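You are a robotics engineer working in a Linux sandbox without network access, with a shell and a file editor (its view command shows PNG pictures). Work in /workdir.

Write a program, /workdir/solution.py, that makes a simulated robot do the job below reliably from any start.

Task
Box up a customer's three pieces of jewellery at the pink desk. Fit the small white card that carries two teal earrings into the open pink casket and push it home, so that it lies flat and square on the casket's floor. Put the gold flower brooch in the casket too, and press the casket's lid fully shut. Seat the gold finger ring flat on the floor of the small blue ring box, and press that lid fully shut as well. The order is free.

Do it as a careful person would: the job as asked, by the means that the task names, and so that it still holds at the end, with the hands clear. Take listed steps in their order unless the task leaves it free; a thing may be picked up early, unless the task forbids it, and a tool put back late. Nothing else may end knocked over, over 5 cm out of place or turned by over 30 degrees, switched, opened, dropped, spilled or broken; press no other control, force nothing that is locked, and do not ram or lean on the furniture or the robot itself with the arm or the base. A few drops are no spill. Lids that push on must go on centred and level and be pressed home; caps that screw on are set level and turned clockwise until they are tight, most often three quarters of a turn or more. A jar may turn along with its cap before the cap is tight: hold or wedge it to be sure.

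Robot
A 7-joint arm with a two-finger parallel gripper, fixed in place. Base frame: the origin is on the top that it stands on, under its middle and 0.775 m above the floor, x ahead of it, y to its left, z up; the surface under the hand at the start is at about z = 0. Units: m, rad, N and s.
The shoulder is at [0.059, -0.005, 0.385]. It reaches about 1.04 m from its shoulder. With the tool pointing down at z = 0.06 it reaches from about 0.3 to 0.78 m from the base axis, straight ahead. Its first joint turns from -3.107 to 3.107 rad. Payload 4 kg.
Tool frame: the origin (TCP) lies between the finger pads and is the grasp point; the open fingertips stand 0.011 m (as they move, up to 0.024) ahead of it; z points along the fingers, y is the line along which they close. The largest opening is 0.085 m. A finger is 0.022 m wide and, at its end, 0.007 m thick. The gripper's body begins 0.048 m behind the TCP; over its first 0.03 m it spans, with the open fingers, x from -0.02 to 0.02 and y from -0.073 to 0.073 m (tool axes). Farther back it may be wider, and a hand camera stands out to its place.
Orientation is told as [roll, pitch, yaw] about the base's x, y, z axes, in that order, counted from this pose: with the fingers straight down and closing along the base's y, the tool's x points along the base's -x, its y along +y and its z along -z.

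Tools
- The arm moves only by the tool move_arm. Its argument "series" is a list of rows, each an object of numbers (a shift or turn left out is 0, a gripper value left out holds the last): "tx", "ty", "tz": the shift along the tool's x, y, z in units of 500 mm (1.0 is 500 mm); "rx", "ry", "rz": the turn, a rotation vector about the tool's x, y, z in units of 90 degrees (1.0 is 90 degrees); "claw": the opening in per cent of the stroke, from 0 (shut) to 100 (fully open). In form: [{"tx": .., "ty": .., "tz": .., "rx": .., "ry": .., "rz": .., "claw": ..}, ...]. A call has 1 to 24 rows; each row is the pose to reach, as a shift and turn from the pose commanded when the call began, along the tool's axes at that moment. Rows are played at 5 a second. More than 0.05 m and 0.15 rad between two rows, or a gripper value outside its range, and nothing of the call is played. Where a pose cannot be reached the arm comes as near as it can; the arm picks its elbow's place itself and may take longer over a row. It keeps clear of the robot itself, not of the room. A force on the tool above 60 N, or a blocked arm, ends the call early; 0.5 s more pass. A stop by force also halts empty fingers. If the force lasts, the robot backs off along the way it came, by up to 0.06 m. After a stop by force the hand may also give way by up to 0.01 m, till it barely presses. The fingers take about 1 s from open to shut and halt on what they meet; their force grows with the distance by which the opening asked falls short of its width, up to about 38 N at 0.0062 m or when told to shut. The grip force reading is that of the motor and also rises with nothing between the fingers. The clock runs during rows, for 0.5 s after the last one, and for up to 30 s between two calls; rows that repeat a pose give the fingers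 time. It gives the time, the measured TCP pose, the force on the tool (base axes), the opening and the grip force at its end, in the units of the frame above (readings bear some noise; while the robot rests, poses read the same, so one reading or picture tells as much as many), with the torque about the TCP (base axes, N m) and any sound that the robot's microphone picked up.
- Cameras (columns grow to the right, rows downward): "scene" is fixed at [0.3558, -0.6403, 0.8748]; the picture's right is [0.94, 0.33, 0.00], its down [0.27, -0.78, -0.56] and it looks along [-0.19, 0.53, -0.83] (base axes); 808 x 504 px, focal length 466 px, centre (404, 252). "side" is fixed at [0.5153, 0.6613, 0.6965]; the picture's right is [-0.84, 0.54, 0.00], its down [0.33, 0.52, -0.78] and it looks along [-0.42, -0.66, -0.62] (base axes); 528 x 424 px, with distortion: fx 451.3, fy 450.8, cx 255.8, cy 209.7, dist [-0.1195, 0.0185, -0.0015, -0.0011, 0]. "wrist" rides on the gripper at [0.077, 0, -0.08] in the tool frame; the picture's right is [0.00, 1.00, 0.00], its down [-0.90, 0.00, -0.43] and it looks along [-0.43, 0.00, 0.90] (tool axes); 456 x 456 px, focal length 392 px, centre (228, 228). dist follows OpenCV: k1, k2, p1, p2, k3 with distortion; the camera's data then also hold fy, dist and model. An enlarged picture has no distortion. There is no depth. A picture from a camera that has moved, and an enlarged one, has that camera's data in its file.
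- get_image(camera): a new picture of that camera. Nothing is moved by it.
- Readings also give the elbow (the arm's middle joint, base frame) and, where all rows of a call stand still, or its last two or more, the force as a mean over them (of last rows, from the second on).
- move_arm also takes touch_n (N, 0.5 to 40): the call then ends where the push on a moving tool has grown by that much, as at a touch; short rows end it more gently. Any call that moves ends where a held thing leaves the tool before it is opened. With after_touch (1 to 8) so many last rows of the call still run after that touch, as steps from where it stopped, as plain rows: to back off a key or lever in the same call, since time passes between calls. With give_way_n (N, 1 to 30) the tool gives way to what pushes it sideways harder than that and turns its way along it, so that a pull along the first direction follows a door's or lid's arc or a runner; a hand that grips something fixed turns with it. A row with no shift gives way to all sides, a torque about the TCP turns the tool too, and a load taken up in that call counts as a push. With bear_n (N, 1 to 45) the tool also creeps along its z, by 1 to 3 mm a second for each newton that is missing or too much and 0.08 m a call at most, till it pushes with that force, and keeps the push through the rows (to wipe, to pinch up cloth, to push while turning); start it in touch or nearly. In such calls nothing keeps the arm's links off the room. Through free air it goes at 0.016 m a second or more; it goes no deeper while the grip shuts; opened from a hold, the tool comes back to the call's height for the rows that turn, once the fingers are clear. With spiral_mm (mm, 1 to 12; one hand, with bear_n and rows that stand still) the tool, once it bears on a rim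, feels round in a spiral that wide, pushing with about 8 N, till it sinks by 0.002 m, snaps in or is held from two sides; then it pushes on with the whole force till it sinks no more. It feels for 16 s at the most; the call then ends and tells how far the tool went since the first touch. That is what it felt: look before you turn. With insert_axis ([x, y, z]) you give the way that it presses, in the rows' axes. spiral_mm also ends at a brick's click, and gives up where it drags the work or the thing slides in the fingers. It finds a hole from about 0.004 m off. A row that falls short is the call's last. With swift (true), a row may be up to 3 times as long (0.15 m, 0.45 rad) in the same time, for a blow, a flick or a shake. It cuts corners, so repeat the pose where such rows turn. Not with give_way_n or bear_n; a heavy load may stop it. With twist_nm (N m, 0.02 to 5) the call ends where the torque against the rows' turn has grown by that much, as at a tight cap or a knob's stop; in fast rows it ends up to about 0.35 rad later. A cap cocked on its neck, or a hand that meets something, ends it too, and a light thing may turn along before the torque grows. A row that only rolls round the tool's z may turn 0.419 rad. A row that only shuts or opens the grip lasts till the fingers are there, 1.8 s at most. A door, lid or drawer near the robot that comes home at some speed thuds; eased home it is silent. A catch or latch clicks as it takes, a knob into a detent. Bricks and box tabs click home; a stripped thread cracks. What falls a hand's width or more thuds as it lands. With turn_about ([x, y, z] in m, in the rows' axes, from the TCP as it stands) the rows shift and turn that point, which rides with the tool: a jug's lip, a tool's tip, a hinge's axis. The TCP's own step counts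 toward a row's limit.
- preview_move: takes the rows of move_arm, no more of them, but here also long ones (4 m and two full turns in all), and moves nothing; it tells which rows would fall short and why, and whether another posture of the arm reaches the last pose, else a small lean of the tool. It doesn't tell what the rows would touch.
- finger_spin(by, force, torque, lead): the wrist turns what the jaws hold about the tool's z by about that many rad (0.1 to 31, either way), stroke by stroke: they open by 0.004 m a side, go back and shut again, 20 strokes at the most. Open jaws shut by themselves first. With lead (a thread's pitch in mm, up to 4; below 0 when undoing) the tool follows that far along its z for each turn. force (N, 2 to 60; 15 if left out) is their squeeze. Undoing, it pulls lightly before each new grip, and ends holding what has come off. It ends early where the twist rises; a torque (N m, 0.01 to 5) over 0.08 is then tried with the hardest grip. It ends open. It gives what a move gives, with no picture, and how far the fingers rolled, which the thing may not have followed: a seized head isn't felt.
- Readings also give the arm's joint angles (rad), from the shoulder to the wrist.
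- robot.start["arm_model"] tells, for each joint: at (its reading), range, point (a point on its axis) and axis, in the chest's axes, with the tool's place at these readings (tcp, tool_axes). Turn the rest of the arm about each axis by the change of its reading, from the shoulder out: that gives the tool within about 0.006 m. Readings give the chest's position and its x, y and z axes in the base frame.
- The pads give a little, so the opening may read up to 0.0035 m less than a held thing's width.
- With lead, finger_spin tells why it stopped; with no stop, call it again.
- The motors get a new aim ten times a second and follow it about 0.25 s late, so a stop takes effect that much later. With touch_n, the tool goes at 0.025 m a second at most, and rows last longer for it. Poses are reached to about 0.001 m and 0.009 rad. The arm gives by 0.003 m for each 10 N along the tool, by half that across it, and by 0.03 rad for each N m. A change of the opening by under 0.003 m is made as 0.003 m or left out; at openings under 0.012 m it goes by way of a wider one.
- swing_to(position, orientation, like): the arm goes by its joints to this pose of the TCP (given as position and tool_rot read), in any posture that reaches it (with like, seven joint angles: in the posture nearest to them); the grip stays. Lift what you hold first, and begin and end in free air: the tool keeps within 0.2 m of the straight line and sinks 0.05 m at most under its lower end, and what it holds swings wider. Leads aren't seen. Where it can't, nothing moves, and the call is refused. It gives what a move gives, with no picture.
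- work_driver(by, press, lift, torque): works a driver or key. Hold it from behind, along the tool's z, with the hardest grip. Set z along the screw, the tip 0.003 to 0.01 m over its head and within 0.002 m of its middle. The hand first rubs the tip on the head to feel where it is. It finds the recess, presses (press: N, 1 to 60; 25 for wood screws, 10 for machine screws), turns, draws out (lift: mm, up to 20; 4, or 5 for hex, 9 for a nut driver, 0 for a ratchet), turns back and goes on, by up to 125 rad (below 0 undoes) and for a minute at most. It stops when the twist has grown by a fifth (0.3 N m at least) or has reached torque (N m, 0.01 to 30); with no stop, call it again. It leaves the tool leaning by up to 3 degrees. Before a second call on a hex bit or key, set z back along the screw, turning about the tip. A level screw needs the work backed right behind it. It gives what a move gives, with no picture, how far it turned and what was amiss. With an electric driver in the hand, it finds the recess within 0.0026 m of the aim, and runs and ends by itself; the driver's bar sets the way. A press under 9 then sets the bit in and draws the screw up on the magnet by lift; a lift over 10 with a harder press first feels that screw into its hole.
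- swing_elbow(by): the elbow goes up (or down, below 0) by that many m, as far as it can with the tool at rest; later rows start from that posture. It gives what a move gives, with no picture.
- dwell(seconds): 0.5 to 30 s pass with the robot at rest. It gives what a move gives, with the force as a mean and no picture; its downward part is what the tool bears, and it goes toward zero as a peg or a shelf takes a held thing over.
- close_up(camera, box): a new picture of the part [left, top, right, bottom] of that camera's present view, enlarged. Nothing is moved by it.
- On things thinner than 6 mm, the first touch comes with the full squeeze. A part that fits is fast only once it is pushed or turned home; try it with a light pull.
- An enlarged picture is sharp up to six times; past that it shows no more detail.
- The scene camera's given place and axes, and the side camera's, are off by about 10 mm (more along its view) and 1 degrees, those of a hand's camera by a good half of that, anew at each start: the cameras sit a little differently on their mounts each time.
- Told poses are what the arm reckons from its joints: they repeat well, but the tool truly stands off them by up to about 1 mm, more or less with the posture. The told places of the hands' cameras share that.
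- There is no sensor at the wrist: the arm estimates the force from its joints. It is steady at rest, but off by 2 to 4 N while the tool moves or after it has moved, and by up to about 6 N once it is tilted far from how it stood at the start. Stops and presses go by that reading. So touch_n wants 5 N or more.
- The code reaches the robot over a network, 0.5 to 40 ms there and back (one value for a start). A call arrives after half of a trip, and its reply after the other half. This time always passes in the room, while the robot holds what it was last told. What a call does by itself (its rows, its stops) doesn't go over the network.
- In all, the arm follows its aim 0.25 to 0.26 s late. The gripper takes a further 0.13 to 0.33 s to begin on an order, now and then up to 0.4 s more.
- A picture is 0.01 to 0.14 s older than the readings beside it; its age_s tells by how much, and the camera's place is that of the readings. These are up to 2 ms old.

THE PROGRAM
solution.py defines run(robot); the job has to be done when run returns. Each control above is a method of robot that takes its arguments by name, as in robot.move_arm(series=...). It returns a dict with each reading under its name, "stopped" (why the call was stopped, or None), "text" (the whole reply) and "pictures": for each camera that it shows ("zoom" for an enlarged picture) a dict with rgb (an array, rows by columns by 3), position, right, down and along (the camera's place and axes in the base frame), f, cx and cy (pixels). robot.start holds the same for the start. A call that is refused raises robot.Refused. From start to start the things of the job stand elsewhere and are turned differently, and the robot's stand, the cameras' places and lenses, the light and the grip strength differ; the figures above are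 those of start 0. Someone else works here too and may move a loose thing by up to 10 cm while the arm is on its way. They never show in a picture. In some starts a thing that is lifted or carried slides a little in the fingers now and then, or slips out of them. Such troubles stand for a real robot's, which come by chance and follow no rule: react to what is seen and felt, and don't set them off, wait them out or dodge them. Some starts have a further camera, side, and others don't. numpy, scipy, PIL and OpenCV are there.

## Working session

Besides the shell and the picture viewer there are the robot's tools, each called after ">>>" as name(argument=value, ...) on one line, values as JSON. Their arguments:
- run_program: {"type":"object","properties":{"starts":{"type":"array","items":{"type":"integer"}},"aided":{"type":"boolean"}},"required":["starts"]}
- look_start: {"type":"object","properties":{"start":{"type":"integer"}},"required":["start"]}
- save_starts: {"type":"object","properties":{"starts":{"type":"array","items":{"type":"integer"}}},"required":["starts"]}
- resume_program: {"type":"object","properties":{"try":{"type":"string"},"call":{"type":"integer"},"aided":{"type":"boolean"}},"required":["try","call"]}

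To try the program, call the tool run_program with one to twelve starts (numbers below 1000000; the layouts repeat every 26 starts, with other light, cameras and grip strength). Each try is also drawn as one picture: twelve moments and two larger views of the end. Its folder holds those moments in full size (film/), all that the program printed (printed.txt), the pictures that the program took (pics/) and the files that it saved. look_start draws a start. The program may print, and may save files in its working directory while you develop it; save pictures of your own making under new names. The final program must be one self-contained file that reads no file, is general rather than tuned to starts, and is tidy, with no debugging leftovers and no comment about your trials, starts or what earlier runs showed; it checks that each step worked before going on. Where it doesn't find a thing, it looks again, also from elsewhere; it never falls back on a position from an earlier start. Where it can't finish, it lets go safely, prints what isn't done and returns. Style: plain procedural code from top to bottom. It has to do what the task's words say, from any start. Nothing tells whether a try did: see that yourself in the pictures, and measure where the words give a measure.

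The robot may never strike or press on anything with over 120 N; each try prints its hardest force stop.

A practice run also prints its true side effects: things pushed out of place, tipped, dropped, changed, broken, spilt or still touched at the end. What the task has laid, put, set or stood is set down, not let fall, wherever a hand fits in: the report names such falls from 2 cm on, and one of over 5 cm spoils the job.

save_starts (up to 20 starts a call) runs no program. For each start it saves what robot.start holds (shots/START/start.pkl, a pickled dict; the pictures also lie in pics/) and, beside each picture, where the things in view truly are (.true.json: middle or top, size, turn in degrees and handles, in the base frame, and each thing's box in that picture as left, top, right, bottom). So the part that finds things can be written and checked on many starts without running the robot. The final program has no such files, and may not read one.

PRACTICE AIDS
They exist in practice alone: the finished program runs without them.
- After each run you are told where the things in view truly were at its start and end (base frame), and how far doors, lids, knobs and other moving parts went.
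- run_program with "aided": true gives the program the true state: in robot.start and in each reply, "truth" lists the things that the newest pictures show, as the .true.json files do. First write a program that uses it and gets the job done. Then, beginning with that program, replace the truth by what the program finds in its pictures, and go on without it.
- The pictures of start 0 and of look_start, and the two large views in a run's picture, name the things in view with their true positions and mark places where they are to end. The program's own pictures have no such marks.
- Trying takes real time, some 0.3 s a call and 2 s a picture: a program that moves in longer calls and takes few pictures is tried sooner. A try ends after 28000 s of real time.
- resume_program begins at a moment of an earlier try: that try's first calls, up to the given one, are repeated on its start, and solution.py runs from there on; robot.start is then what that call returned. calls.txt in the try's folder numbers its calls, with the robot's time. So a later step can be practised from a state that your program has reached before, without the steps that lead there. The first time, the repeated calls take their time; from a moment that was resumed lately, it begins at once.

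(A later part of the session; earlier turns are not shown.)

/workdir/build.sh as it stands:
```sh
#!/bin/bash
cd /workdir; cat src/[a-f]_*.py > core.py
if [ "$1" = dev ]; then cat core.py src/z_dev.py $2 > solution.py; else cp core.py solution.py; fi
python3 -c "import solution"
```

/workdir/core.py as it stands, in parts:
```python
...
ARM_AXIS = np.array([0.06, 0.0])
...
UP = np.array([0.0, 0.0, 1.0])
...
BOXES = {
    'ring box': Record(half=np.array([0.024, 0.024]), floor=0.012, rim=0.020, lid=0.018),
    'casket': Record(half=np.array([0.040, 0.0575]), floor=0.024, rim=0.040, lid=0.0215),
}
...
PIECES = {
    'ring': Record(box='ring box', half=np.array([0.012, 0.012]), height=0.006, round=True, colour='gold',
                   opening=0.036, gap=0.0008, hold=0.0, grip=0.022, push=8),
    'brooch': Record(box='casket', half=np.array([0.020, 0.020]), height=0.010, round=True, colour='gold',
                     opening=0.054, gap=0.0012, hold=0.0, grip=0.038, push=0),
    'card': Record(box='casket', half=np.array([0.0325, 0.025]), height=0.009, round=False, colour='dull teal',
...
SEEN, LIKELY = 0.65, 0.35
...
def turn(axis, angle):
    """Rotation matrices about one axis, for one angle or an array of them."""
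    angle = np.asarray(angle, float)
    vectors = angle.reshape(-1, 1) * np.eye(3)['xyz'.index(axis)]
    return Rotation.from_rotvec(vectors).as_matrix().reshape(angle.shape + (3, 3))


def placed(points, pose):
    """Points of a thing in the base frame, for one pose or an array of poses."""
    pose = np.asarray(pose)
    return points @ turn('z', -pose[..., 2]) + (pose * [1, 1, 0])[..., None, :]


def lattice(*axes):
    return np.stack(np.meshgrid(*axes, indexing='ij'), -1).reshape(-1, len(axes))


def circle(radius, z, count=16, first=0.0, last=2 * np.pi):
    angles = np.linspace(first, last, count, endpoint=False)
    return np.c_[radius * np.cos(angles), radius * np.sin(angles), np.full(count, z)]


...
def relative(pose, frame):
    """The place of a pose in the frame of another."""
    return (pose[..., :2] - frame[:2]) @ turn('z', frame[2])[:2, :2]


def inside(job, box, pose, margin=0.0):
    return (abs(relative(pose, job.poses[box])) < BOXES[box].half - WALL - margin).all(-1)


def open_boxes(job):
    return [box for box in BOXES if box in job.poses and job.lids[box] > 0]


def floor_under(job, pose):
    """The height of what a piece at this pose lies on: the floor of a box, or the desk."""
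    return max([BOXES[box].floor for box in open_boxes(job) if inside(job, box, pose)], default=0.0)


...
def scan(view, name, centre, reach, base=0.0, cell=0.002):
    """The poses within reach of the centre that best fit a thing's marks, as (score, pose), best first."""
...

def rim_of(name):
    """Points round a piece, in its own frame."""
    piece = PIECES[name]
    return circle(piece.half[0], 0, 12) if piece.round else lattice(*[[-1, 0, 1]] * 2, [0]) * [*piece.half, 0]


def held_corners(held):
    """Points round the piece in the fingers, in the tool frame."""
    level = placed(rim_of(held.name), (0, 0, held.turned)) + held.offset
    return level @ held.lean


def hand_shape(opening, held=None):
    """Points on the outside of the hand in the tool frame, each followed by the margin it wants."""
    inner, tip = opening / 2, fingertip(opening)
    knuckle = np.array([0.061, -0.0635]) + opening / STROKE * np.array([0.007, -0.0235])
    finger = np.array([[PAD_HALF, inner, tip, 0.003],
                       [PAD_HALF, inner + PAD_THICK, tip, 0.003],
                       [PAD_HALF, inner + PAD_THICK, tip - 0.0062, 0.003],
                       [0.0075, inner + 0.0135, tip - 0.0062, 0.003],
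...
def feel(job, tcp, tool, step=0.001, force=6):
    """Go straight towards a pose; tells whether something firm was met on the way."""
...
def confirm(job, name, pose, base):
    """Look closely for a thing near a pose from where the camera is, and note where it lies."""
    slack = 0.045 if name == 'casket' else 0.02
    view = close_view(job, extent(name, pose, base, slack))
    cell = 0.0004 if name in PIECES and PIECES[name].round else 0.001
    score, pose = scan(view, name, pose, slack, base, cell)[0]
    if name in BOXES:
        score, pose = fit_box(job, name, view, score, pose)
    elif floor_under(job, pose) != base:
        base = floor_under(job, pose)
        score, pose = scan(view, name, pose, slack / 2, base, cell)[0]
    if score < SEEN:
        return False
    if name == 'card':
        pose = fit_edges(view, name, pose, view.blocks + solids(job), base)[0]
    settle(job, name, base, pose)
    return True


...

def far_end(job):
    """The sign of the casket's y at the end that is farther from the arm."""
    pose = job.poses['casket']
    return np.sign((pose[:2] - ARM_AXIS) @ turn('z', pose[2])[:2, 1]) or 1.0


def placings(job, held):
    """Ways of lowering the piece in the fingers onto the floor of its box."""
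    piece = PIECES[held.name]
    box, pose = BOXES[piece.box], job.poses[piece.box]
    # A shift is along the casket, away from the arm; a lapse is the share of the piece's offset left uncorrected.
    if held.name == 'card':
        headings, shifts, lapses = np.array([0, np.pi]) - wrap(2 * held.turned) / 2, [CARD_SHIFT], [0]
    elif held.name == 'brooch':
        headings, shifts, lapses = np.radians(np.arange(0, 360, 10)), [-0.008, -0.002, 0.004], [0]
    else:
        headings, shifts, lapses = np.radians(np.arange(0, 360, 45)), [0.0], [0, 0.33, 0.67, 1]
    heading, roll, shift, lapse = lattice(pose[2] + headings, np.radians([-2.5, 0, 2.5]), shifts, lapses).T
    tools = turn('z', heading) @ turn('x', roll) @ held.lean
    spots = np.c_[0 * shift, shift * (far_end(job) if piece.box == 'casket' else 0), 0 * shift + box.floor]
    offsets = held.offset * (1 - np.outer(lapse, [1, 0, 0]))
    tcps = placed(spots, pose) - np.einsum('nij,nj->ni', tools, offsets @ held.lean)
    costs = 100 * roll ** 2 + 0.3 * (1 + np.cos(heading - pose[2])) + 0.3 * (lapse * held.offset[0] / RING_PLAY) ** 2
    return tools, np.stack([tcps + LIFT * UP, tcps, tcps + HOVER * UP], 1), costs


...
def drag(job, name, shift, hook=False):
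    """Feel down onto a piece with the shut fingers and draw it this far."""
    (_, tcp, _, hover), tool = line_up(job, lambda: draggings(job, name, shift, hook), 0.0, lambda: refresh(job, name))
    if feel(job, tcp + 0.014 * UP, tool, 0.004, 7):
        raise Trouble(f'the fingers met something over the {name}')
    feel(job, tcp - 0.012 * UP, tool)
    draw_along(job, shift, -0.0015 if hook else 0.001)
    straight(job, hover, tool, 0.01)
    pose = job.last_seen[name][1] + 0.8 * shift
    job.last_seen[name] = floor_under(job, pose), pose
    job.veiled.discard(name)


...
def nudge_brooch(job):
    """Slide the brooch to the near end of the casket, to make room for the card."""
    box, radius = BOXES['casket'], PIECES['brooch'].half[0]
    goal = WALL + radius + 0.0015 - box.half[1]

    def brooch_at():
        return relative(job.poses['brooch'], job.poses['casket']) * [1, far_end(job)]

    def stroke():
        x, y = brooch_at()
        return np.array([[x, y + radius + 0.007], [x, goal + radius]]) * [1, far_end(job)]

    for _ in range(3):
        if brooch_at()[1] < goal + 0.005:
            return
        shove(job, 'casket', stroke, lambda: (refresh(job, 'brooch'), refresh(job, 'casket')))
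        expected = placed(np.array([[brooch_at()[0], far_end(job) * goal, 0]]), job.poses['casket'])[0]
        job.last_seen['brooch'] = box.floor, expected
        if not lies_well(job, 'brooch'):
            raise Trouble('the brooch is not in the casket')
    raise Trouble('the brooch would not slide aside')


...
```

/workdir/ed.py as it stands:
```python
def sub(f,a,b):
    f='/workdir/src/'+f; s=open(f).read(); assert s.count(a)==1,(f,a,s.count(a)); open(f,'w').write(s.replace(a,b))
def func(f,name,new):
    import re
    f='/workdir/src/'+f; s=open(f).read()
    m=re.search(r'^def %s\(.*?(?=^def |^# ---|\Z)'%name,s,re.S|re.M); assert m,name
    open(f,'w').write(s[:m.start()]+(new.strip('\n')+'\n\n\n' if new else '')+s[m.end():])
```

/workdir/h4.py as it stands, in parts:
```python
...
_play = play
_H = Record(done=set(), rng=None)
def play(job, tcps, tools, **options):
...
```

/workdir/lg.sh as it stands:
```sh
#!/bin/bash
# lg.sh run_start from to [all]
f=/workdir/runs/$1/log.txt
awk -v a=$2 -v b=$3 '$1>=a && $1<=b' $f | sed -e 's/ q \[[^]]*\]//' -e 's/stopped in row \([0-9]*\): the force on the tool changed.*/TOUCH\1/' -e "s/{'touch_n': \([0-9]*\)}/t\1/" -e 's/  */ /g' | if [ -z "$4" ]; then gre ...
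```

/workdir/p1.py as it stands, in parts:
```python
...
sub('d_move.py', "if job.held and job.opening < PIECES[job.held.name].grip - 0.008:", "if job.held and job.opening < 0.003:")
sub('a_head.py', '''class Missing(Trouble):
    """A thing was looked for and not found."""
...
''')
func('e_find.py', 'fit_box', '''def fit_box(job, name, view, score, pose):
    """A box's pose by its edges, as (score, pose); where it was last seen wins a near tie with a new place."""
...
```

```bash
cd /workdir && cat > p2.py <<'EOF'
from ed import *
func('c_map.py', 'rim_of', '')
func('a_head.py', 'floor_under', '''def rim_of(name):
    """Points round a piece, in its own frame."""
    piece = PIECES[name]
    return circle(piece.half[0], 0, 12) if piece.round else lattice(*[[-1, 0, 1]] * 2, [0]) * [*piece.half, 0]


def level_under(job, name, pose):
    """The level of a piece at this pose: the desk, the floor of a box or, if it juts over a wall, near the rim."""
    for box in open_boxes(job):
        if inside(job, box, pose, -0.008):
            juts = not inside(job, box, placed(rim_of(name), pose), -0.008).all()
            return BOXES[box].floor + 0.75 * juts * (BOXES[box].rim - BOXES[box].floor)
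    return 0.0


def cuts_into_box(job, name, pose):
    """Whether a piece that seems to lie on the desk would reach through a box's wall, and so must lean on it."""
    return any(inside(job, box, placed(rim_of(name), pose), 0.003).any() for box in BOXES if box in job.poses)
''')
sub('e_find.py', '''    elif floor_under(job, pose) != base:
        base = floor_under(job, pose)
        score, pose = scan(view, name, pose, slack / 2, base, cell)[0]
    if score < SEEN:
''', '''    elif level_under(job, name, pose) != base:
        base = level_under(job, name, pose)
        score, pose = scan(view, name, pose, slack / 2, base, cell)[0]
    if score < SEEN or name in PIECES and not base and cuts_into_box(job, name, pose):
''')
sub('f_job.py', "floor_under(job, pose), pose", "level_under(job, name, pose), pose")
sub('f_job.py', "if feel(job, tcp + 0.014 * UP, tool, 0.004, 7):", "if feel(job, tcp + (max(PIECES[name].half) + 0.002) * UP, tool, 0.004, 7):")
func('f_job.py', 'far_end', '''def card_end(job):
    """The sign of the casket's y at the card's end: the one far from the arm, unless the brooch lies there."""
    pose = job.poses['casket']
    far = np.sign((pose[:2] - ARM_AXIS) @ turn('z', pose[2])[:2, 1]) or 1.0
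    brooch = job.poses.get('brooch', pose)
    return -far if inside(job, 'casket', brooch) and relative(brooch, pose)[1] * far > 0.01 else far
''')
s=open('src/f_job.py').read().replace('far_end(job)','card_end(job)').replace("A shift is along the casket, away from the arm;","A shift is towards the card's end of the casket;").replace("Slide the brooch to the near end of the casket,","Slide the brooch to one end of the casket,")
open('src/f_job.py','w').write(s)
EOF
python3 p2.py; ./build.sh dev; awk 'length>120' core.py; grep -n 'floor_under\|far_end' *.py src/*.py | grep -v 'sol_038\|p2.py'
```

```text
(no output)
```

```bash
cd /workdir && sed "s/_H = Record(done=set()/_H = Record(done={'ring'}/" h4.py > h5.py && ./build.sh dev h5.py
```

```text
(no output)
```

>>> run_program(starts=[1,20,22,8,9,14], aided=true)

```text
start 1: the program ran to its end; ended at 814 s after 605 calls; force stops 0; side effects: gold brooch tipped; gold brooch was dropped, not set down; picture: runs/043_start1/film.png
truly, at the start (base frame, m): drop earring card middle [-0.051, -0.179, 0.005], turned 20.0 degrees; pink trinket casket top [0.13, -0.27, 0.024], turned -90.0 degrees; flower brooch middle [0.285, -0.185, 0.005], turned -177.0 degrees; pink trinket casket lid middle [0.193, -0.27, 0.078], turned to 100.0 degrees (shut 0.0, open 100.0); finger ring middle [0.023, -0.313, 0.003], turned 166.0 degrees; blue ring box top [0.15, -0.42, 0.012], turned 180.0 degrees; blue ring box lid middle [0.15, -0.46, 0.043], turned to 100.0 degrees (shut 0.0, open 100.0); church picture tile middle [0.033, -0.576, 0.14], turned -178.0 degrees; owl picture tile middle [0.143, -0.576, 0.14], turned 177.0 degrees; lace box lid middle [0.132, -0.564, 0.082], turned -178.0 degrees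; lace-covered box middle [0.132, -0.564, 0.041], turned -178.0 degrees; ring box middle [0.15, -0.42, 0.01], turned 180.0 degrees; pink desk middle drawer middle [-0.002, -0.37, -0.105], slid to 0.0 (shut 0.0, open 0.22); trinket casket middle [0.13, -0.27, 0.02], turned -90.0 degrees; cash register item key middle [0.047, -0.784, 0.142], slid to -0.0 (shut 0.0, open 0.003)
truly, at the end (base frame, m): drop earring card middle [0.038, -0.25, 0.005], turned -90.0 degrees; pink trinket casket top [0.13, -0.269, 0.024], turned -90.0 degrees; flower brooch middle [0.122, -0.233, 0.029], turned 23.0 degrees; pink trinket casket lid middle [0.193, -0.269, 0.078], turned to 100.0 degrees (shut 0.0, open 100.0); finger ring middle [0.149, -0.42, 0.015], turned 119.0 degrees; blue ring box top [0.15, -0.421, 0.012], turned 180.0 degrees; blue ring box lid middle [0.15, -0.42, 0.033], turned to -0.0 degrees (shut 0.0, open 100.0); gold hair clip middle [0.282, 0.105, 0.006], turned -92.0 degrees; nail varnish middle [0.42, -0.145, 0.04], turned -178.0 degrees; nail varnish middle [0.455, -0.145, 0.04], turned -178.0 degrees; nail varnish middle [0.386, -0.145, 0.04], turned 178.0 degrees; nail varnish middle [0.488, -0.146, 0.04], turned 180.0 degrees; lattice basket middle [0.437, -0.163, 0.061], turned 180.0 degrees; nail varnish middle [0.421, -0.181, 0.04], turned -178.0 degrees; nail varnish middle [0.454, -0.181, 0.04], turned -180.0 degrees; nail varnish middle [0.387, -0.181, 0.04], turned 180.0 degrees
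truly, parts that move: pink trinket casket lid turns from 0 (shut) to 100 (open) degrees: 100 at the start, 100 to 100 on the way, 100 at the end; blue ring box lid turns from 0 (shut) to 100 (open) degrees: 100 at the start, -0 to 100 on the way, -0 at the end; pink desk middle drawer slides from 0 (shut) to 220 (open) mm: 0 at the start, 0 to 0 on the way, 0 at the end; cash register item key slides from 0 (shut) to 3 (open) mm: -0 at the start, -0 to -0 on the way, -0 at the end; cash register clear key slides from 0 (shut) to 3 (open) mm: -0 at the start, -0 to -0 on the way, -0 at the end; cash register seven key slides from 0 (shut) to 3 (open) mm: -0 at the start, -0 to -0 on the way, -0 at the end; cash register four key slides from 0 (shut) to 3 (open) mm: -0 at the start, -0 to -0 on the way, -0 at the end; cash register one key slides from 0 (shut) to 3 (open) mm: -0 at the start, -0 to -0 on the way, -0 at the end
[129] pack: the brooch slipped out of the fingers
[190] pack: the brooch would not slide aside
[218] pack: the card slipped out of the fingers
[375] pack: the card was not found
[491] pack: the card was not found
[604] pack: the card was not found
[605] Not done: the card is not packed; the casket is not shut.

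start 20: the program ran to its end; ended at 407 s after 322 calls; force stops 0; side effects: gold brooch tipped; gold brooch was dropped, not set down; picture: runs/043_start20/film.png
truly, at the start (base frame, m): drop earring card middle [0.345, -0.523, 0.005], turned -126.0 degrees; pink trinket casket top [0.283, -0.099, 0.024], turned -45.0 degrees; flower brooch middle [0.22, 0.172, 0.005], turned -145.0 degrees; pink trinket casket lid middle [0.327, -0.055, 0.078], turned to 100.0 degrees (shut 0.0, open 100.0); finger ring middle [0.288, -0.209, 0.003], turned -122.0 degrees; blue ring box top [0.403, -0.191, 0.012], turned -135.0 degrees; blue ring box lid middle [0.431, -0.219, 0.043], turned to 100.0 degrees (shut 0.0, open 100.0); rose picture tile middle [0.586, -0.229, 0.14], turned -127.0 degrees; owl picture tile middle [0.509, -0.306, 0.14], turned -138.0 degrees; wire bead necklace middle [0.667, -0.097, 0.163], turned -115.0 degrees; hand gel cap middle [0.569, -0.11, 0.097], turned -135.0 degrees; wire bead necklace middle [0.676, -0.077, 0.172], turned -115.0 degrees; wire bead necklace middle [0.643, -0.03, 0.163], turned 155.0 degrees; cash register seven key middle [0.53, -0.403, 0.155], slid to -0.0 (shut 0.0, open 0.003); lace box lid middle [0.492, -0.306, 0.082], turned -133.0 degrees; wire bead necklace middle [0.7, -0.026, 0.181], turned 65.0 degrees
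truly, at the end (base frame, m): drop earring card middle [0.291, -0.108, 0.029], turned 134.0 degrees; pink trinket casket top [0.283, -0.099, 0.024], turned -45.0 degrees; flower brooch middle [0.249, -0.086, 0.029], turned 121.0 degrees; pink trinket casket lid middle [0.283, -0.099, 0.057], turned to -0.0 degrees (shut 0.0, open 100.0); finger ring middle [0.405, -0.189, 0.015], turned -108.0 degrees; blue ring box top [0.405, -0.19, 0.012], turned -135.0 degrees; blue ring box lid middle [0.404, -0.189, 0.033], turned to -0.0 degrees (shut 0.0, open 100.0); trinket casket middle [0.283, -0.099, 0.02], turned -45.0 degrees; card terminal ok key middle [0.389, -0.031, 0.02], slid to -0.0 (shut 0.0, open 0.003); ring box middle [0.405, -0.19, 0.01], turned -135.0 degrees; card terminal middle [0.442, -0.046, 0.021], turned -127.0 degrees; marker cap middle [0.497, 0.114, 0.164], turned -135.0 degrees; owl picture tile middle [0.509, -0.306, 0.14], turned -138.0 degrees; size marker middle [0.411, 0.05, 0.009], turned -85.0 degrees; hand gel cap middle [0.569, -0.11, 0.097], turned -135.0 degrees; size marker middle [0.455, 0.026, 0.009], turned -115.0 degrees
truly, parts that move: pink trinket casket lid turns from 0 (shut) to 100 (open) degrees: 100 at the start, -0 to 100 on the way, -0 at the end; blue ring box lid turns from 0 (shut) to 100 (open) degrees: 100 at the start, -0 to 100 on the way, -0 at the end; cash register seven key slides from 0 (shut) to 3 (open) mm: -0 at the start, -0 to -0 on the way, -0 at the end; card terminal ok key slides from 0 (shut) to 3 (open) mm: -0 at the start, -0 to -0 on the way, -0 at the end; cash register four key slides from 0 (shut) to 3 (open) mm: -0 at the start, -0 to -0 on the way, -0 at the end; cash register eight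 key slides from 0 (shut) to 3 (open) mm: -0 at the start, -0 to -0 on the way, -0 at the end; cash register one key slides from 0 (shut) to 3 (open) mm: -0 at the start, -0 to -0 on the way, -0 at the end; cash register two key slides from 0 (shut) to 3 (open) mm: -0 at the start, -0 to -0 on the way, -0 at the end
[145] pack: the brooch slipped out of the fingers
[204] pack: the brooch would not slide aside
[234] pack: the card slipped out of the fingers
[322] All three pieces are packed and both lids are shut.

start 22: the program ran to its end; ended at 952 s after 706 calls; force stops 0; side effects: gold brooch was dropped, not set down; picture: runs/043_start22/film.png
truly, at the start (base frame, m): drop earring card middle [0.005, -0.189, 0.005], turned -87.0 degrees; pink trinket casket top [0.13, -0.27, 0.024], turned -90.0 degrees; flower brooch middle [0.234, -0.117, 0.005], turned 170.0 degrees; pink trinket casket lid middle [0.193, -0.27, 0.078], turned to 100.0 degrees (shut 0.0, open 100.0); finger ring middle [0.018, -0.326, 0.003], turned -45.0 degrees; blue ring box top [0.15, -0.42, 0.012], turned 180.0 degrees; blue ring box lid middle [0.15, -0.46, 0.043], turned to 100.0 degrees (shut 0.0, open 100.0); hand gel cap middle [0.324, -0.48, 0.097], turned 180.0 degrees; marker cap middle [0.432, -0.271, 0.164], turned 180.0 degrees; rose picture tile middle [0.253, -0.576, 0.14], turned -172.0 degrees; wire bead necklace middle [0.433, -0.476, 0.163], turned 110.0 degrees; owl picture tile middle [0.143, -0.576, 0.14], turned 177.0 degrees; wire bead necklace middle [0.403, -0.54, 0.163], turned -160.0 degrees; wire bead necklace middle [0.423, -0.533, 0.172], turned -160.0 degrees; card terminal middle [0.28, -0.345, 0.021], turned -172.0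 degrees; card terminal ok key middle [0.253, -0.297, 0.02], slid to -0.0 (shut 0.0, open 0.003)
truly, at the end (base frame, m): drop earring card middle [0.067, -0.289, 0.025], turned -90.0 degrees; pink trinket casket top [0.131, -0.27, 0.024], turned -90.0 degrees; flower brooch middle [0.118, -0.236, 0.029], turned 25.0 degrees; pink trinket casket lid middle [0.194, -0.269, 0.078], turned to 100.0 degrees (shut 0.0, open 100.0); finger ring middle [0.15, -0.419, 0.015], turned 0.0 degrees; blue ring box top [0.15, -0.42, 0.012], turned 180.0 degrees; blue ring box lid middle [0.15, -0.42, 0.033], turned to -0.0 degrees (shut 0.0, open 100.0); marker cap middle [0.432, -0.271, 0.164], turned 180.0 degrees; pompom pen middle [0.467, -0.251, 0.103], turned 180.0 degrees; pencil middle [0.46, -0.285, 0.079], turned 180.0 degrees; marker pen middle [0.432, -0.271, 0.087], turned 180.0 degrees; pen pot middle [0.452, -0.263, 0.055], turned 180.0 degrees; wire bead necklace middle [0.433, -0.476, 0.163], turned 110.0 degrees; lattice basket middle [0.437, -0.163, 0.061], turned 180.0 degrees; nail varnish middle [0.421, -0.181, 0.04], turned -178.0 degrees; nail varnish middle [0.454, -0.181, 0.04], turned -180.0 degrees
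truly, parts that move: pink trinket casket lid turns from 0 (shut) to 100 (open) degrees: 100 at the start, 100 to 100 on the way, 100 at the end; blue ring box lid turns from 0 (shut) to 100 (open) degrees: 100 at the start, -0 to 100 on the way, -0 at the end; card terminal ok key slides from 0 (shut) to 3 (open) mm: -0 at the start, -0 to -0 on the way, -0 at the end; cash register seven key slides from 0 (shut) to 3 (open) mm: -0 at the start, -0 to -0 on the way, -0 at the end; cash register four key slides from 0 (shut) to 3 (open) mm: -0 at the start, -0 to -0 on the way, -0 at the end; cash register one key slides from 0 (shut) to 3 (open) mm: -0 at the start, -0 to -0 on the way, -0 at the end; cash register eight key slides from 0 (shut) to 3 (open) mm: -0 at the start, -0 to -0 on the way, -0 at the end; cash register five key slides from 0 (shut) to 3 (open) mm: -0 at the start, -0 to -0 on the way, -0 at the end
[94] pack: the ring slipped out of the fingers
[132] pack: the brooch slipped out of the fingers
[167] pack: the fingers met something over the card
[199] pack: the card slipped out of the fingers
[226] pack: the fingers closed to 40 mm, which is not the card
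[255] pack: the card slipped out of the fingers
[475] pack: the card was not found
[705] pack: the card was not found
[706] Not done: the card is not packed; the casket is not shut.

start 8: the program ran to its end; ended at 649 s after 498 calls; force stops 0; side effects: gold brooch was dropped, not set down; picture: runs/043_start8/film.png
truly, at the start (base frame, m): drop earring card middle [0.306, -0.458, 0.005], turned 167.0 degrees; pink trinket casket top [0.283, -0.099, 0.024], turned -45.0 degrees; flower brooch middle [0.229, 0.034, 0.005], turned -40.0 degrees; pink trinket casket lid middle [0.327, -0.055, 0.078], turned to 100.0 degrees (shut 0.0, open 100.0); finger ring middle [0.221, -0.221, 0.003], turned -56.0 degrees; blue ring box top [0.403, -0.191, 0.012], turned -135.0 degrees; blue ring box lid middle [0.431, -0.219, 0.043], turned to 100.0 degrees (shut 0.0, open 100.0); church picture tile middle [0.431, -0.384, 0.14], turned -133.0 degrees; cash register four key middle [0.5, -0.433, 0.142], slid to -0.0 (shut 0.0, open 0.003); cash register one key middle [0.47, -0.463, 0.129], slid to -0.0 (shut 0.0, open 0.003); cash register seven key middle [0.53, -0.403, 0.155], slid to -0.0 (shut 0.0, open 0.003); owl picture tile middle [0.509, -0.306, 0.14], turned -138.0 degrees; cash register five key middle [0.529, -0.462, 0.142], slid to -0.0 (shut 0.0, open 0.003); cash register two key middle [0.5, -0.492, 0.129], slid to -0.0 (shut 0.0, open 0.003); cash register eight key middle [0.559, -0.433, 0.155], slid to -0.0 (shut 0.0, open 0.003); lace box lid middle [0.492, -0.306, 0.082], turned -133.0 degrees
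truly, at the end (base frame, m): drop earring card middle [0.294, -0.106, 0.029], turned 135.0 degrees; pink trinket casket top [0.283, -0.099, 0.024], turned -45.0 degrees; flower brooch middle [0.256, -0.08, 0.029], turned -104.0 degrees; pink trinket casket lid middle [0.283, -0.099, 0.057], turned to -0.0 degrees (shut 0.0, open 100.0); finger ring middle [0.402, -0.192, 0.015], turned -89.0 degrees; blue ring box top [0.403, -0.191, 0.012], turned -135.0 degrees; blue ring box lid middle [0.403, -0.191, 0.033], turned to -0.0 degrees (shut 0.0, open 100.0); trinket casket middle [0.283, -0.099, 0.02], turned -45.0 degrees; card terminal ok key middle [0.389, -0.031, 0.02], slid to -0.0 (shut 0.0, open 0.003); ring box middle [0.403, -0.191, 0.01], turned -135.0 degrees; card terminal middle [0.442, -0.046, 0.021], turned -127.0 degrees; marker cap middle [0.497, 0.114, 0.164], turned -135.0 degrees; owl picture tile middle [0.509, -0.306, 0.14], turned -138.0 degrees; size marker middle [0.411, 0.05, 0.009], turned -85.0 degrees; hand gel cap middle [0.569, -0.11, 0.097], turned -135.0 degrees; size marker middle [0.455, 0.026, 0.009], turned -115.0 degrees
truly, parts that move: pink trinket casket lid turns from 0 (shut) to 100 (open) degrees: 100 at the start, -0 to 100 on the way, -0 at the end; blue ring box lid turns from 0 (shut) to 100 (open) degrees: 100 at the start, -0 to 100 on the way, -0 at the end; cash register four key slides from 0 (shut) to 3 (open) mm: -0 at the start, -0 to -0 on the way, -0 at the end; cash register one key slides from 0 (shut) to 3 (open) mm: -0 at the start, -0 to -0 on the way, -0 at the end; cash register seven key slides from 0 (shut) to 3 (open) mm: -0 at the start, -0 to -0 on the way, -0 at the end; cash register five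 key slides from 0 (shut) to 3 (open) mm: -0 at the start, -0 to -0 on the way, -0 at the end; cash register two key slides from 0 (shut) to 3 (open) mm: -0 at the start, -0 to -0 on the way, -0 at the end; cash register eight key slides from 0 (shut) to 3 (open) mm: -0 at the start, -0 to -0 on the way, -0 at the end
[89] pack: the ring slipped out of the fingers
[129] pack: the brooch slipped out of the fingers
[165] pack: the fingers met something over the brooch
[265] pack: the brooch was not found
[337] pack: the card slipped out of the fingers
[367] pack: the card slipped out of the fingers
[406] pack: the card did not reach the floor of the casket
[423] pack: the card did not reach the floor of the casket
[428] pack: the card slipped out of the fingers
[498] All three pieces are packed and both lids are shut.

start 9: the program ran to its end; ended at 509 s after 404 calls; force stops 0; side effects: gold brooch was dropped, not set down; picture: runs/043_start9/film.png
truly, at the start (base frame, m): drop earring card middle [0.149, -0.3, 0.005], turned -163.0 degrees; pink trinket casket top [0.283, -0.099, 0.024], turned -45.0 degrees; flower brooch middle [0.356, 0.088, 0.005], turned -61.0 degrees; pink trinket casket lid middle [0.327, -0.055, 0.078], turned to 100.0 degrees (shut 0.0, open 100.0); finger ring middle [0.335, -0.467, 0.003], turned 56.0 degrees; blue ring box top [0.403, -0.191, 0.012], turned -135.0 degrees; blue ring box lid middle [0.431, -0.219, 0.043], turned to 100.0 degrees (shut 0.0, open 100.0); marker cap middle [0.497, 0.114, 0.164], turned -135.0 degrees; pompom pen middle [0.508, 0.153, 0.103], turned -135.0 degrees; wire bead necklace middle [0.643, -0.03, 0.163], turned 155.0 degrees; pencil middle [0.527, 0.124, 0.079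], turned -135.0 degrees; marker pen middle [0.497, 0.114, 0.087], turned -135.0 degrees; wire bead necklace middle [0.709, -0.006, 0.181], turned 65.0 degrees; wire bead necklace middle [0.7, -0.026, 0.181], turned 65.0 degrees; pen pot middle [0.506, 0.134, 0.055], turned -135.0 degrees; wire bead necklace middle [0.676, -0.077, 0.172], turned -115.0 degrees
truly, at the end (base frame, m): drop earring card middle [0.294, -0.105, 0.029], turned 135.0 degrees; pink trinket casket top [0.283, -0.099, 0.024], turned -45.0 degrees; flower brooch middle [0.255, -0.082, 0.029], turned -102.0 degrees; pink trinket casket lid middle [0.283, -0.099, 0.057], turned to -0.0 degrees (shut 0.0, open 100.0); blue ring box top [0.403, -0.191, 0.012], turned -135.0 degrees; blue ring box lid middle [0.403, -0.19, 0.033], turned to -0.0 degrees (shut 0.0, open 100.0); trinket casket middle [0.283, -0.099, 0.02], turned -45.0 degrees; card terminal ok key middle [0.389, -0.031, 0.02], slid to -0.0 (shut 0.0, open 0.003); ring box middle [0.403, -0.191, 0.01], turned -135.0 degrees; card terminal middle [0.442, -0.046, 0.021], turned -127.0 degrees; marker cap middle [0.497, 0.114, 0.164], turned -135.0 degrees; owl picture tile middle [0.509, -0.306, 0.14], turned -138.0 degrees; size marker middle [0.411, 0.05, 0.009], turned -85.0 degrees; hand gel cap middle [0.569, -0.11, 0.097], turned -135.0 degrees; church picture tile middle [0.431, -0.384, 0.14], turned -133.0 degrees; size marker middle [0.455, 0.026, 0.009], turned -115.0 degrees
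truly, parts that move: pink trinket casket lid turns from 0 (shut) to 100 (open) degrees: 100 at the start, -0 to 100 on the way, -0 at the end; blue ring box lid turns from 0 (shut) to 100 (open) degrees: 100 at the start, -0 to 100 on the way, -0 at the end; card terminal ok key slides from 0 (shut) to 3 (open) mm: -0 at the start, -0 to -0 on the way, -0 at the end; cash register seven key slides from 0 (shut) to 3 (open) mm: -0 at the start, -0 to -0 on the way, -0 at the end; cash register four key slides from 0 (shut) to 3 (open) mm: -0 at the start, -0 to -0 on the way, -0 at the end; cash register eight key slides from 0 (shut) to 3 (open) mm: -0 at the start, -0 to -0 on the way, -0 at the end; cash register one key slides from 0 (shut) to 3 (open) mm: -0 at the start, -0 to -0 on the way, -0 at the end; cash register two key slides from 0 (shut) to 3 (open) mm: -0 at the start, -0 to -0 on the way, -0 at the end
[95] pack: the ring slipped out of the fingers
[135] pack: the fingers closed to 0 mm, which is not the brooch
[173] pack: the brooch slipped out of the fingers
[218] pack: the card slipped out of the fingers
[250] pack: the card did not reach the floor of the casket
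[267] pack: the card did not reach the floor of the casket
[316] pack: the card did not reach the floor of the casket
[350] pack: things did not stay where they were seen
[404] All three pieces are packed and both lids are shut.

start 14: the program ran to its end; ended at 443 s after 344 calls; force stops 0; side effects: gold brooch tipped; picture: runs/043_start14/film.png
truly, at the start (base frame, m): drop earring card middle [0.226, -0.291, 0.005], turned -56.0 degrees; pink trinket casket top [0.283, -0.099, 0.024], turned -45.0 degrees; flower brooch middle [0.162, -0.011, 0.005], turned 111.0 degrees; pink trinket casket lid middle [0.327, -0.055, 0.078], turned to 100.0 degrees (shut 0.0, open 100.0); finger ring middle [0.153, -0.271, 0.003], turned 53.0 degrees; blue ring box top [0.403, -0.191, 0.012], turned -135.0 degrees; blue ring box lid middle [0.431, -0.219, 0.043], turned to 100.0 degrees (shut 0.0, open 100.0); marker cap middle [0.497, 0.114, 0.164], turned -135.0 degrees; pompom pen middle [0.508, 0.153, 0.103], turned -135.0 degrees; wire bead necklace middle [0.643, -0.03, 0.163], turned 155.0 degrees; marker pen middle [0.497, 0.114, 0.087], turned -135.0 degrees; pencil middle [0.527, 0.124, 0.079], turned -135.0 degrees; wire bead necklace middle [0.676, -0.077, 0.172], turned -115.0 degrees; wire bead necklace middle [0.7, -0.026, 0.181], turned 65.0 degrees; hand gel cap middle [0.569, -0.11, 0.097], turned -135.0 degrees; wire bead necklace middle [0.709, -0.006, 0.181], turned 65.0 degrees
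truly, at the end (base frame, m): drop earring card middle [0.295, -0.103, 0.029], turned -44.0 degrees; pink trinket casket top [0.284, -0.098, 0.024], turned -44.0 degrees; flower brooch middle [0.256, -0.075, 0.029], turned -110.0 degrees; pink trinket casket lid middle [0.284, -0.098, 0.057], turned to -0.0 degrees (shut 0.0, open 100.0); finger ring middle [0.405, -0.192, 0.015], turned 126.0 degrees; blue ring box top [0.404, -0.191, 0.012], turned -135.0 degrees; blue ring box lid middle [0.403, -0.191, 0.033], turned to -0.0 degrees (shut 0.0, open 100.0); trinket casket middle [0.284, -0.098, 0.02], turned -44.0 degrees; card terminal ok key middle [0.389, -0.031, 0.02], slid to -0.0 (shut 0.0, open 0.003); ring box middle [0.404, -0.191, 0.01], turned -135.0 degrees; card terminal middle [0.442, -0.046, 0.021], turned -127.0 degrees; marker cap middle [0.497, 0.114, 0.164], turned -135.0 degrees; owl picture tile middle [0.509, -0.306, 0.14], turned -138.0 degrees; size marker middle [0.411, 0.05, 0.009], turned -85.0 degrees; hand gel cap middle [0.569, -0.11, 0.097], turned -135.0 degrees; size marker middle [0.455, 0.026, 0.009], turned -115.0 degrees
truly, parts that move: pink trinket casket lid turns from 0 (shut) to 100 (open) degrees: 100 at the start, -0 to 100 on the way, -0 at the end; blue ring box lid turns from 0 (shut) to 100 (open) degrees: 100 at the start, -0 to 100 on the way, -0 at the end; card terminal ok key slides from 0 (shut) to 3 (open) mm: -0 at the start, -0 to -0 on the way, -0 at the end; cash register seven key slides from 0 (shut) to 3 (open) mm: -0 at the start, -0 to -0 on the way, -0 at the end; cash register four key slides from 0 (shut) to 3 (open) mm: -0 at the start, -0 to -0 on the way, -0 at the end; cash register eight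 key slides from 0 (shut) to 3 (open) mm: -0 at the start, -0 to -0 on the way, -0 at the end; cash register one key slides from 0 (shut) to 3 (open) mm: -0 at the start, -0 to -0 on the way, -0 at the end; cash register two key slides from 0 (shut) to 3 (open) mm: -0 at the start, -0 to -0 on the way, -0 at the end
[139] pack: the brooch slipped out of the fingers
[165] pack: the brooch slipped out of the fingers
[246] pack: the brooch would not slide aside
[274] pack: the card slipped out of the fingers
[290] pack: the fingers met something over the card
[344] All three pieces are packed and both lids are shut.
```

```bash
cd /workdir; ./lg.sh 043_start1 218 275 a | grep -v 'preview\|swin\|choose' | grep -v ' move [0-9]* \[' | cut -c1-200 | head -30; echo; ./lg.sh 043_start22 255 345 a | grep -v 'preview\|swin\|choose' | grep -v ' move [0-9]* \[' | cut -c1-200 | head -40; echo;  ./lg.sh 043_start20 145 204 a | grep -v 'preview\|swin\|choose' | grep -v ' move [0-9]* \[' | cut -c1-140 | head -50
```

```text
218 271.9 PRINT pack: the card slipped out of the fingers
218 271.9 >> back_off
219 273.4 move 5 t15 [ 0.0831 -0.2562 0.1284] w 0.0 F [ 1.2 0. -0.9] 
220 275.9 move 6 t15 [ 0.0738 -0.2553 0.1778] w 0.0 F [ 1.3 -0.7 -1.8] 
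220 275.9 >> recover card
220 275.9 >> find card
225 279.4 scan card score 0.07 [ 0.0826 -0.2482 6.0214] err [ 0.6 2.8 -15. ] z0.032
233 288.9 >> lay_flat card
233 288.9 >> sight_askew card
239 293.6 askew 149 middle [ 0.0812 -0.2492 0.0289] sd [0.0018 0.0108] minor [-0.9999 0.0126] true (array([ 0.082, -0.251, 0. ]), 0.032, 70)
239 293.6 tightness 0.00
239 293.6 tightness 0.13
239 293.6 tightness 0.00
239 293.6 tightness 0.00
239 293.6 tightness 0.00
239 293.6 tightness 0.00
239 293.6 tightness 0.00
239 293.6 tightness 0.00
239 293.6 tightness 0.00
239 293.6 tightness 0.68
239 293.6 tightness 0.00
239 293.6 tightness 0.00
239 293.6 tightness 0.00
239 293.6 tightness 0.00
239 293.6 tightness 0.00
239 293.6 tightness 0.00
239 293.6 >> drag card
243 297.1 scan card score 0.30 [ 0.0862 -0.2492 0.2618] err [ 4.2 1.8 15. ] z0.032
243 297.1 scan card score 0.21 [ 0.0832 -0.2502 0.1745] err [ 1.2 0.8 10. ] z0.032
245 300.1 move 8 t7 [ 0.0744 -0.2483 0.0962] w 0.0 F [ 0.1 -2.5 2.7] 

255 323.8 PRINT pack: the card slipped out of the fingers
255 323.8 >> back_off
256 325.1 move 4 t15 [ 0.066 -0.2942 0.1284] w 0.0 F [1.6 1.6 2.3] 
257 327.7 move 6 t15 [ 0.0371 -0.2899 0.1694] w 0.0 F [-0.6 0.4 0.7] 
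257 327.7 >> find casket
262 332.4 scan casket score 1.47 [ 0.1307 -0.2701 0. ] err [ 0.7 -0.1 0. ] z0.024
262 332.4 edges casket crisp 0.80 moved [-0. 0. -0.1] err [ 0.7 -0.1 -0.1] z0.024
262 332.4 edges casket crisp 0.80 moved [0.8 1. 0.1] err [ 0.5 -0.1 -0.1] z0.024
262 332.4 >> recover card
262 332.4 >> find card
265 334.0 scan card score 0.48 [ 0.0694 -0.2894 0.4363] err [ 2.4 0.6 25. ] z0.025
273 343.4 scan card score 1.05 [ 0.0744 -0.2889 0. ] err [7.4 1.1 0. ] z0.025
273 343.4 >> lay_flat card
273 343.4 >> sight_askew card
280 351.8 askew 679 middle [ 0.0629 -0.2898 0.0229] sd [0.004 0.0111] minor [-1. 0.0022] true (array([ 0.067, -0.29 , 0. ]), 0.025, 43)
280 351.8 tightness 0.20
280 351.8 tightness 0.00
280 351.8 tightness 0.00
280 351.8 tightness 0.00
280 351.8 tightness 0.00
280 351.8 tightness 0.00
280 351.8 tightness 0.00
280 351.8 tightness 0.00
280 351.8 tightness 0.00
280 351.8 tightness 0.19
280 351.8 tightness 0.00
280 351.8 tightness 0.00
280 351.8 tightness 0.00
280 351.8 tightness 0.00
280 351.8 tightness 0.00
280 351.8 tightness 0.66
280 351.8 >> drag card
285 358.7 scan card score 0.48 [ 0.0699 -0.2898 0.4363] err [ 2.9 0.2 25. ] z0.025
285 358.7 scan card score 0.67 [ 0.0709 -0.2798 0.4363] err [ 3.9 10.2 25. ] z0.025
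287 361.7 move 8 t7 [ 0.0566 -0.2891 0.0897] w 0.0 F [2.4 1.3 3.4] 
288 367.1 move 24 t6 [ 0.0563 -0.2889 0.0662] w 0.0 F [ 1.5 -0.1 1. ] 
289 371.2 move 22 t6 [ 0.0554 -0.2885 0.0506] w 0.0 F [1.5 2.5 1.7] TOUCH18
290 372.8 move 6 t6 [ 0.0552 -0.2888 0.0504] w 0.0 F [0.8 0.9 0.2] TOUCH5
292 377.0 move 15 t15 [ 0.0342 -0.2677 0.0491] w 0.0 F [ 0.5 -0.3 1.1] 
294 379.6 dragged [-0.0212 0.0212 0. ] now [ 0.0459 -0.2728 -0.1514] true (array([ 0.067, -0.29 , 0. ]), 0.025, 43) box (array([ 0.13, -0.27, 0. ]), 0.024, None)

145 196.4 PRINT pack: the brooch slipped out of the fingers
145 196.4 >> back_off
145 196.4 >> recover brooch
145 196.4 >> find brooch
149 198.8 scan brooch score 0.06 [ 0.3233 -0.0585 0. ] err [ 56.3 43.5 144. ] z0.029
152 200.8 scan brooch score 1.05 [ 0.2712 -0.1022 0. ] err [ 4.2 -0.2 144. ] z0.029
152 200.8 >> lies_well brooch
153 200.8 scan brooch score 1.04 [ 0.2712 -0.1022 0. ] err [ 4.2 -0.2 144. ] z0.029
154 200.8 edges casket crisp 0.81 moved [ 0.3 -1.3 0. ] err [ 3.3 -0.5 -0. ] z0.024
154 200.8 >> nudge_brooch
154 200.8 >> shove casket
158 204.4 scan brooch score 0.15 [ 0.27 -0.101 0. ] err [ 3. 1. 144.] z0.029
159 204.4 >> find brooch
163 207.4 scan brooch score 1.11 [ 0.2708 -0.1018 0. ] err [ 3.8 0.2 144. ] z0.029
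164 207.4 edges casket crisp 0.85 moved [ 0.4 -0.3 -0.1] err [ 3.7 -0.8 -0.1] z0.024
168 211.5 scan brooch score 0.22 [ 0.27 -0.1006 0. ] err [ 3. 1.4 144. ] z0.029
169 211.5 edges casket crisp 0.68 moved [-1.3 0. 0.1] err [ 2.3 -0.8 0. ] z0.024
171 216.3 move 17 t7 [ 0.2966 -0.1261 0.0499] w 0.0 F [-1.7 -0.3 0.3] 
172 219.0 move 11 t8 [ 0.2733 -0.1049 0.0515] w 0.0 F [2.2 0.4 1.9] 
174 221.7 >> lies_well brooch
175 221.7 scan brooch score 0.39 [ 0.2533 -0.0859 0. ] err [ 2.3 1.1 149. ] z0.029
176 221.7 edges casket crisp 0.68 moved [-0.3 0.2 -0.1] err [ 2. -0.6 -0.1] z0.024
176 221.7 >> shove casket
181 224.1 scan brooch score 0.10 [ 0.2433 -0.0799 0. ] err [ -7.7 7.1 149. ] z0.029
181 224.1 scan brooch score 0.12 [ 0.2461 -0.0899 0. ] err [ -4.9 -2.9 149. ] z0.029
182 224.1 edges casket crisp 0.67 moved [-0.1 -0.2 0.2] err [ 1.9 -0.8 0.1] z0.024
184 228.9 move 17 t7 [ 0.2959 -0.1265 0.05 ] w 0.0 F [ 0.2 2.9 -0.7] 
185 231.7 move 11 t8 [ 0.2731 -0.1049 0.0513] w 0.0 F [-1. 0.7 -1.7] 
187 234.3 >> lies_well brooch
188 234.3 scan brooch score 0.30 [ 0.2519 -0.0846 0. ] err [ 2.9 1.4 149. ] z0.029
189 234.3 edges casket crisp 0.68 moved [-0. 0.3 -0.1] err [ 1.9 -0.5 -0.1] z0.024
189 234.3 >> shove casket
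196 238.2 scan brooch score 0.09 [ 0.2467 -0.0786 0. ] err [ -2.3 7.4 149. ] z0.029
197 238.2 edges casket crisp 0.69 moved [ 0.2 -0.4 0.1] err [ 2. -0.9 0.1] z0.024
199 243.1 move 17 t7 [ 0.2956 -0.1263 0.0497] w 0.0 F [-0.5 0. 0. ] 
200 245.8 move 11 t8 [ 0.2738 -0.1045 0.0512] w 0.0 F [1.4 0.1 0.3] 
202 248.4 >> lies_well brooch
203 248.4 scan brooch score 0.32 [ 0.2516 -0.0847 0. ] err [ 2.6 1.3 149. ] z0.029
204 248.4 edges casket crisp 0.69 moved [-0. 0.2 -0.2] err [ 2. -0.7 -0.1] z0.024
204 248.4 PRINT pack: the brooch would not slide aside
204 248.4 >> back_off
```

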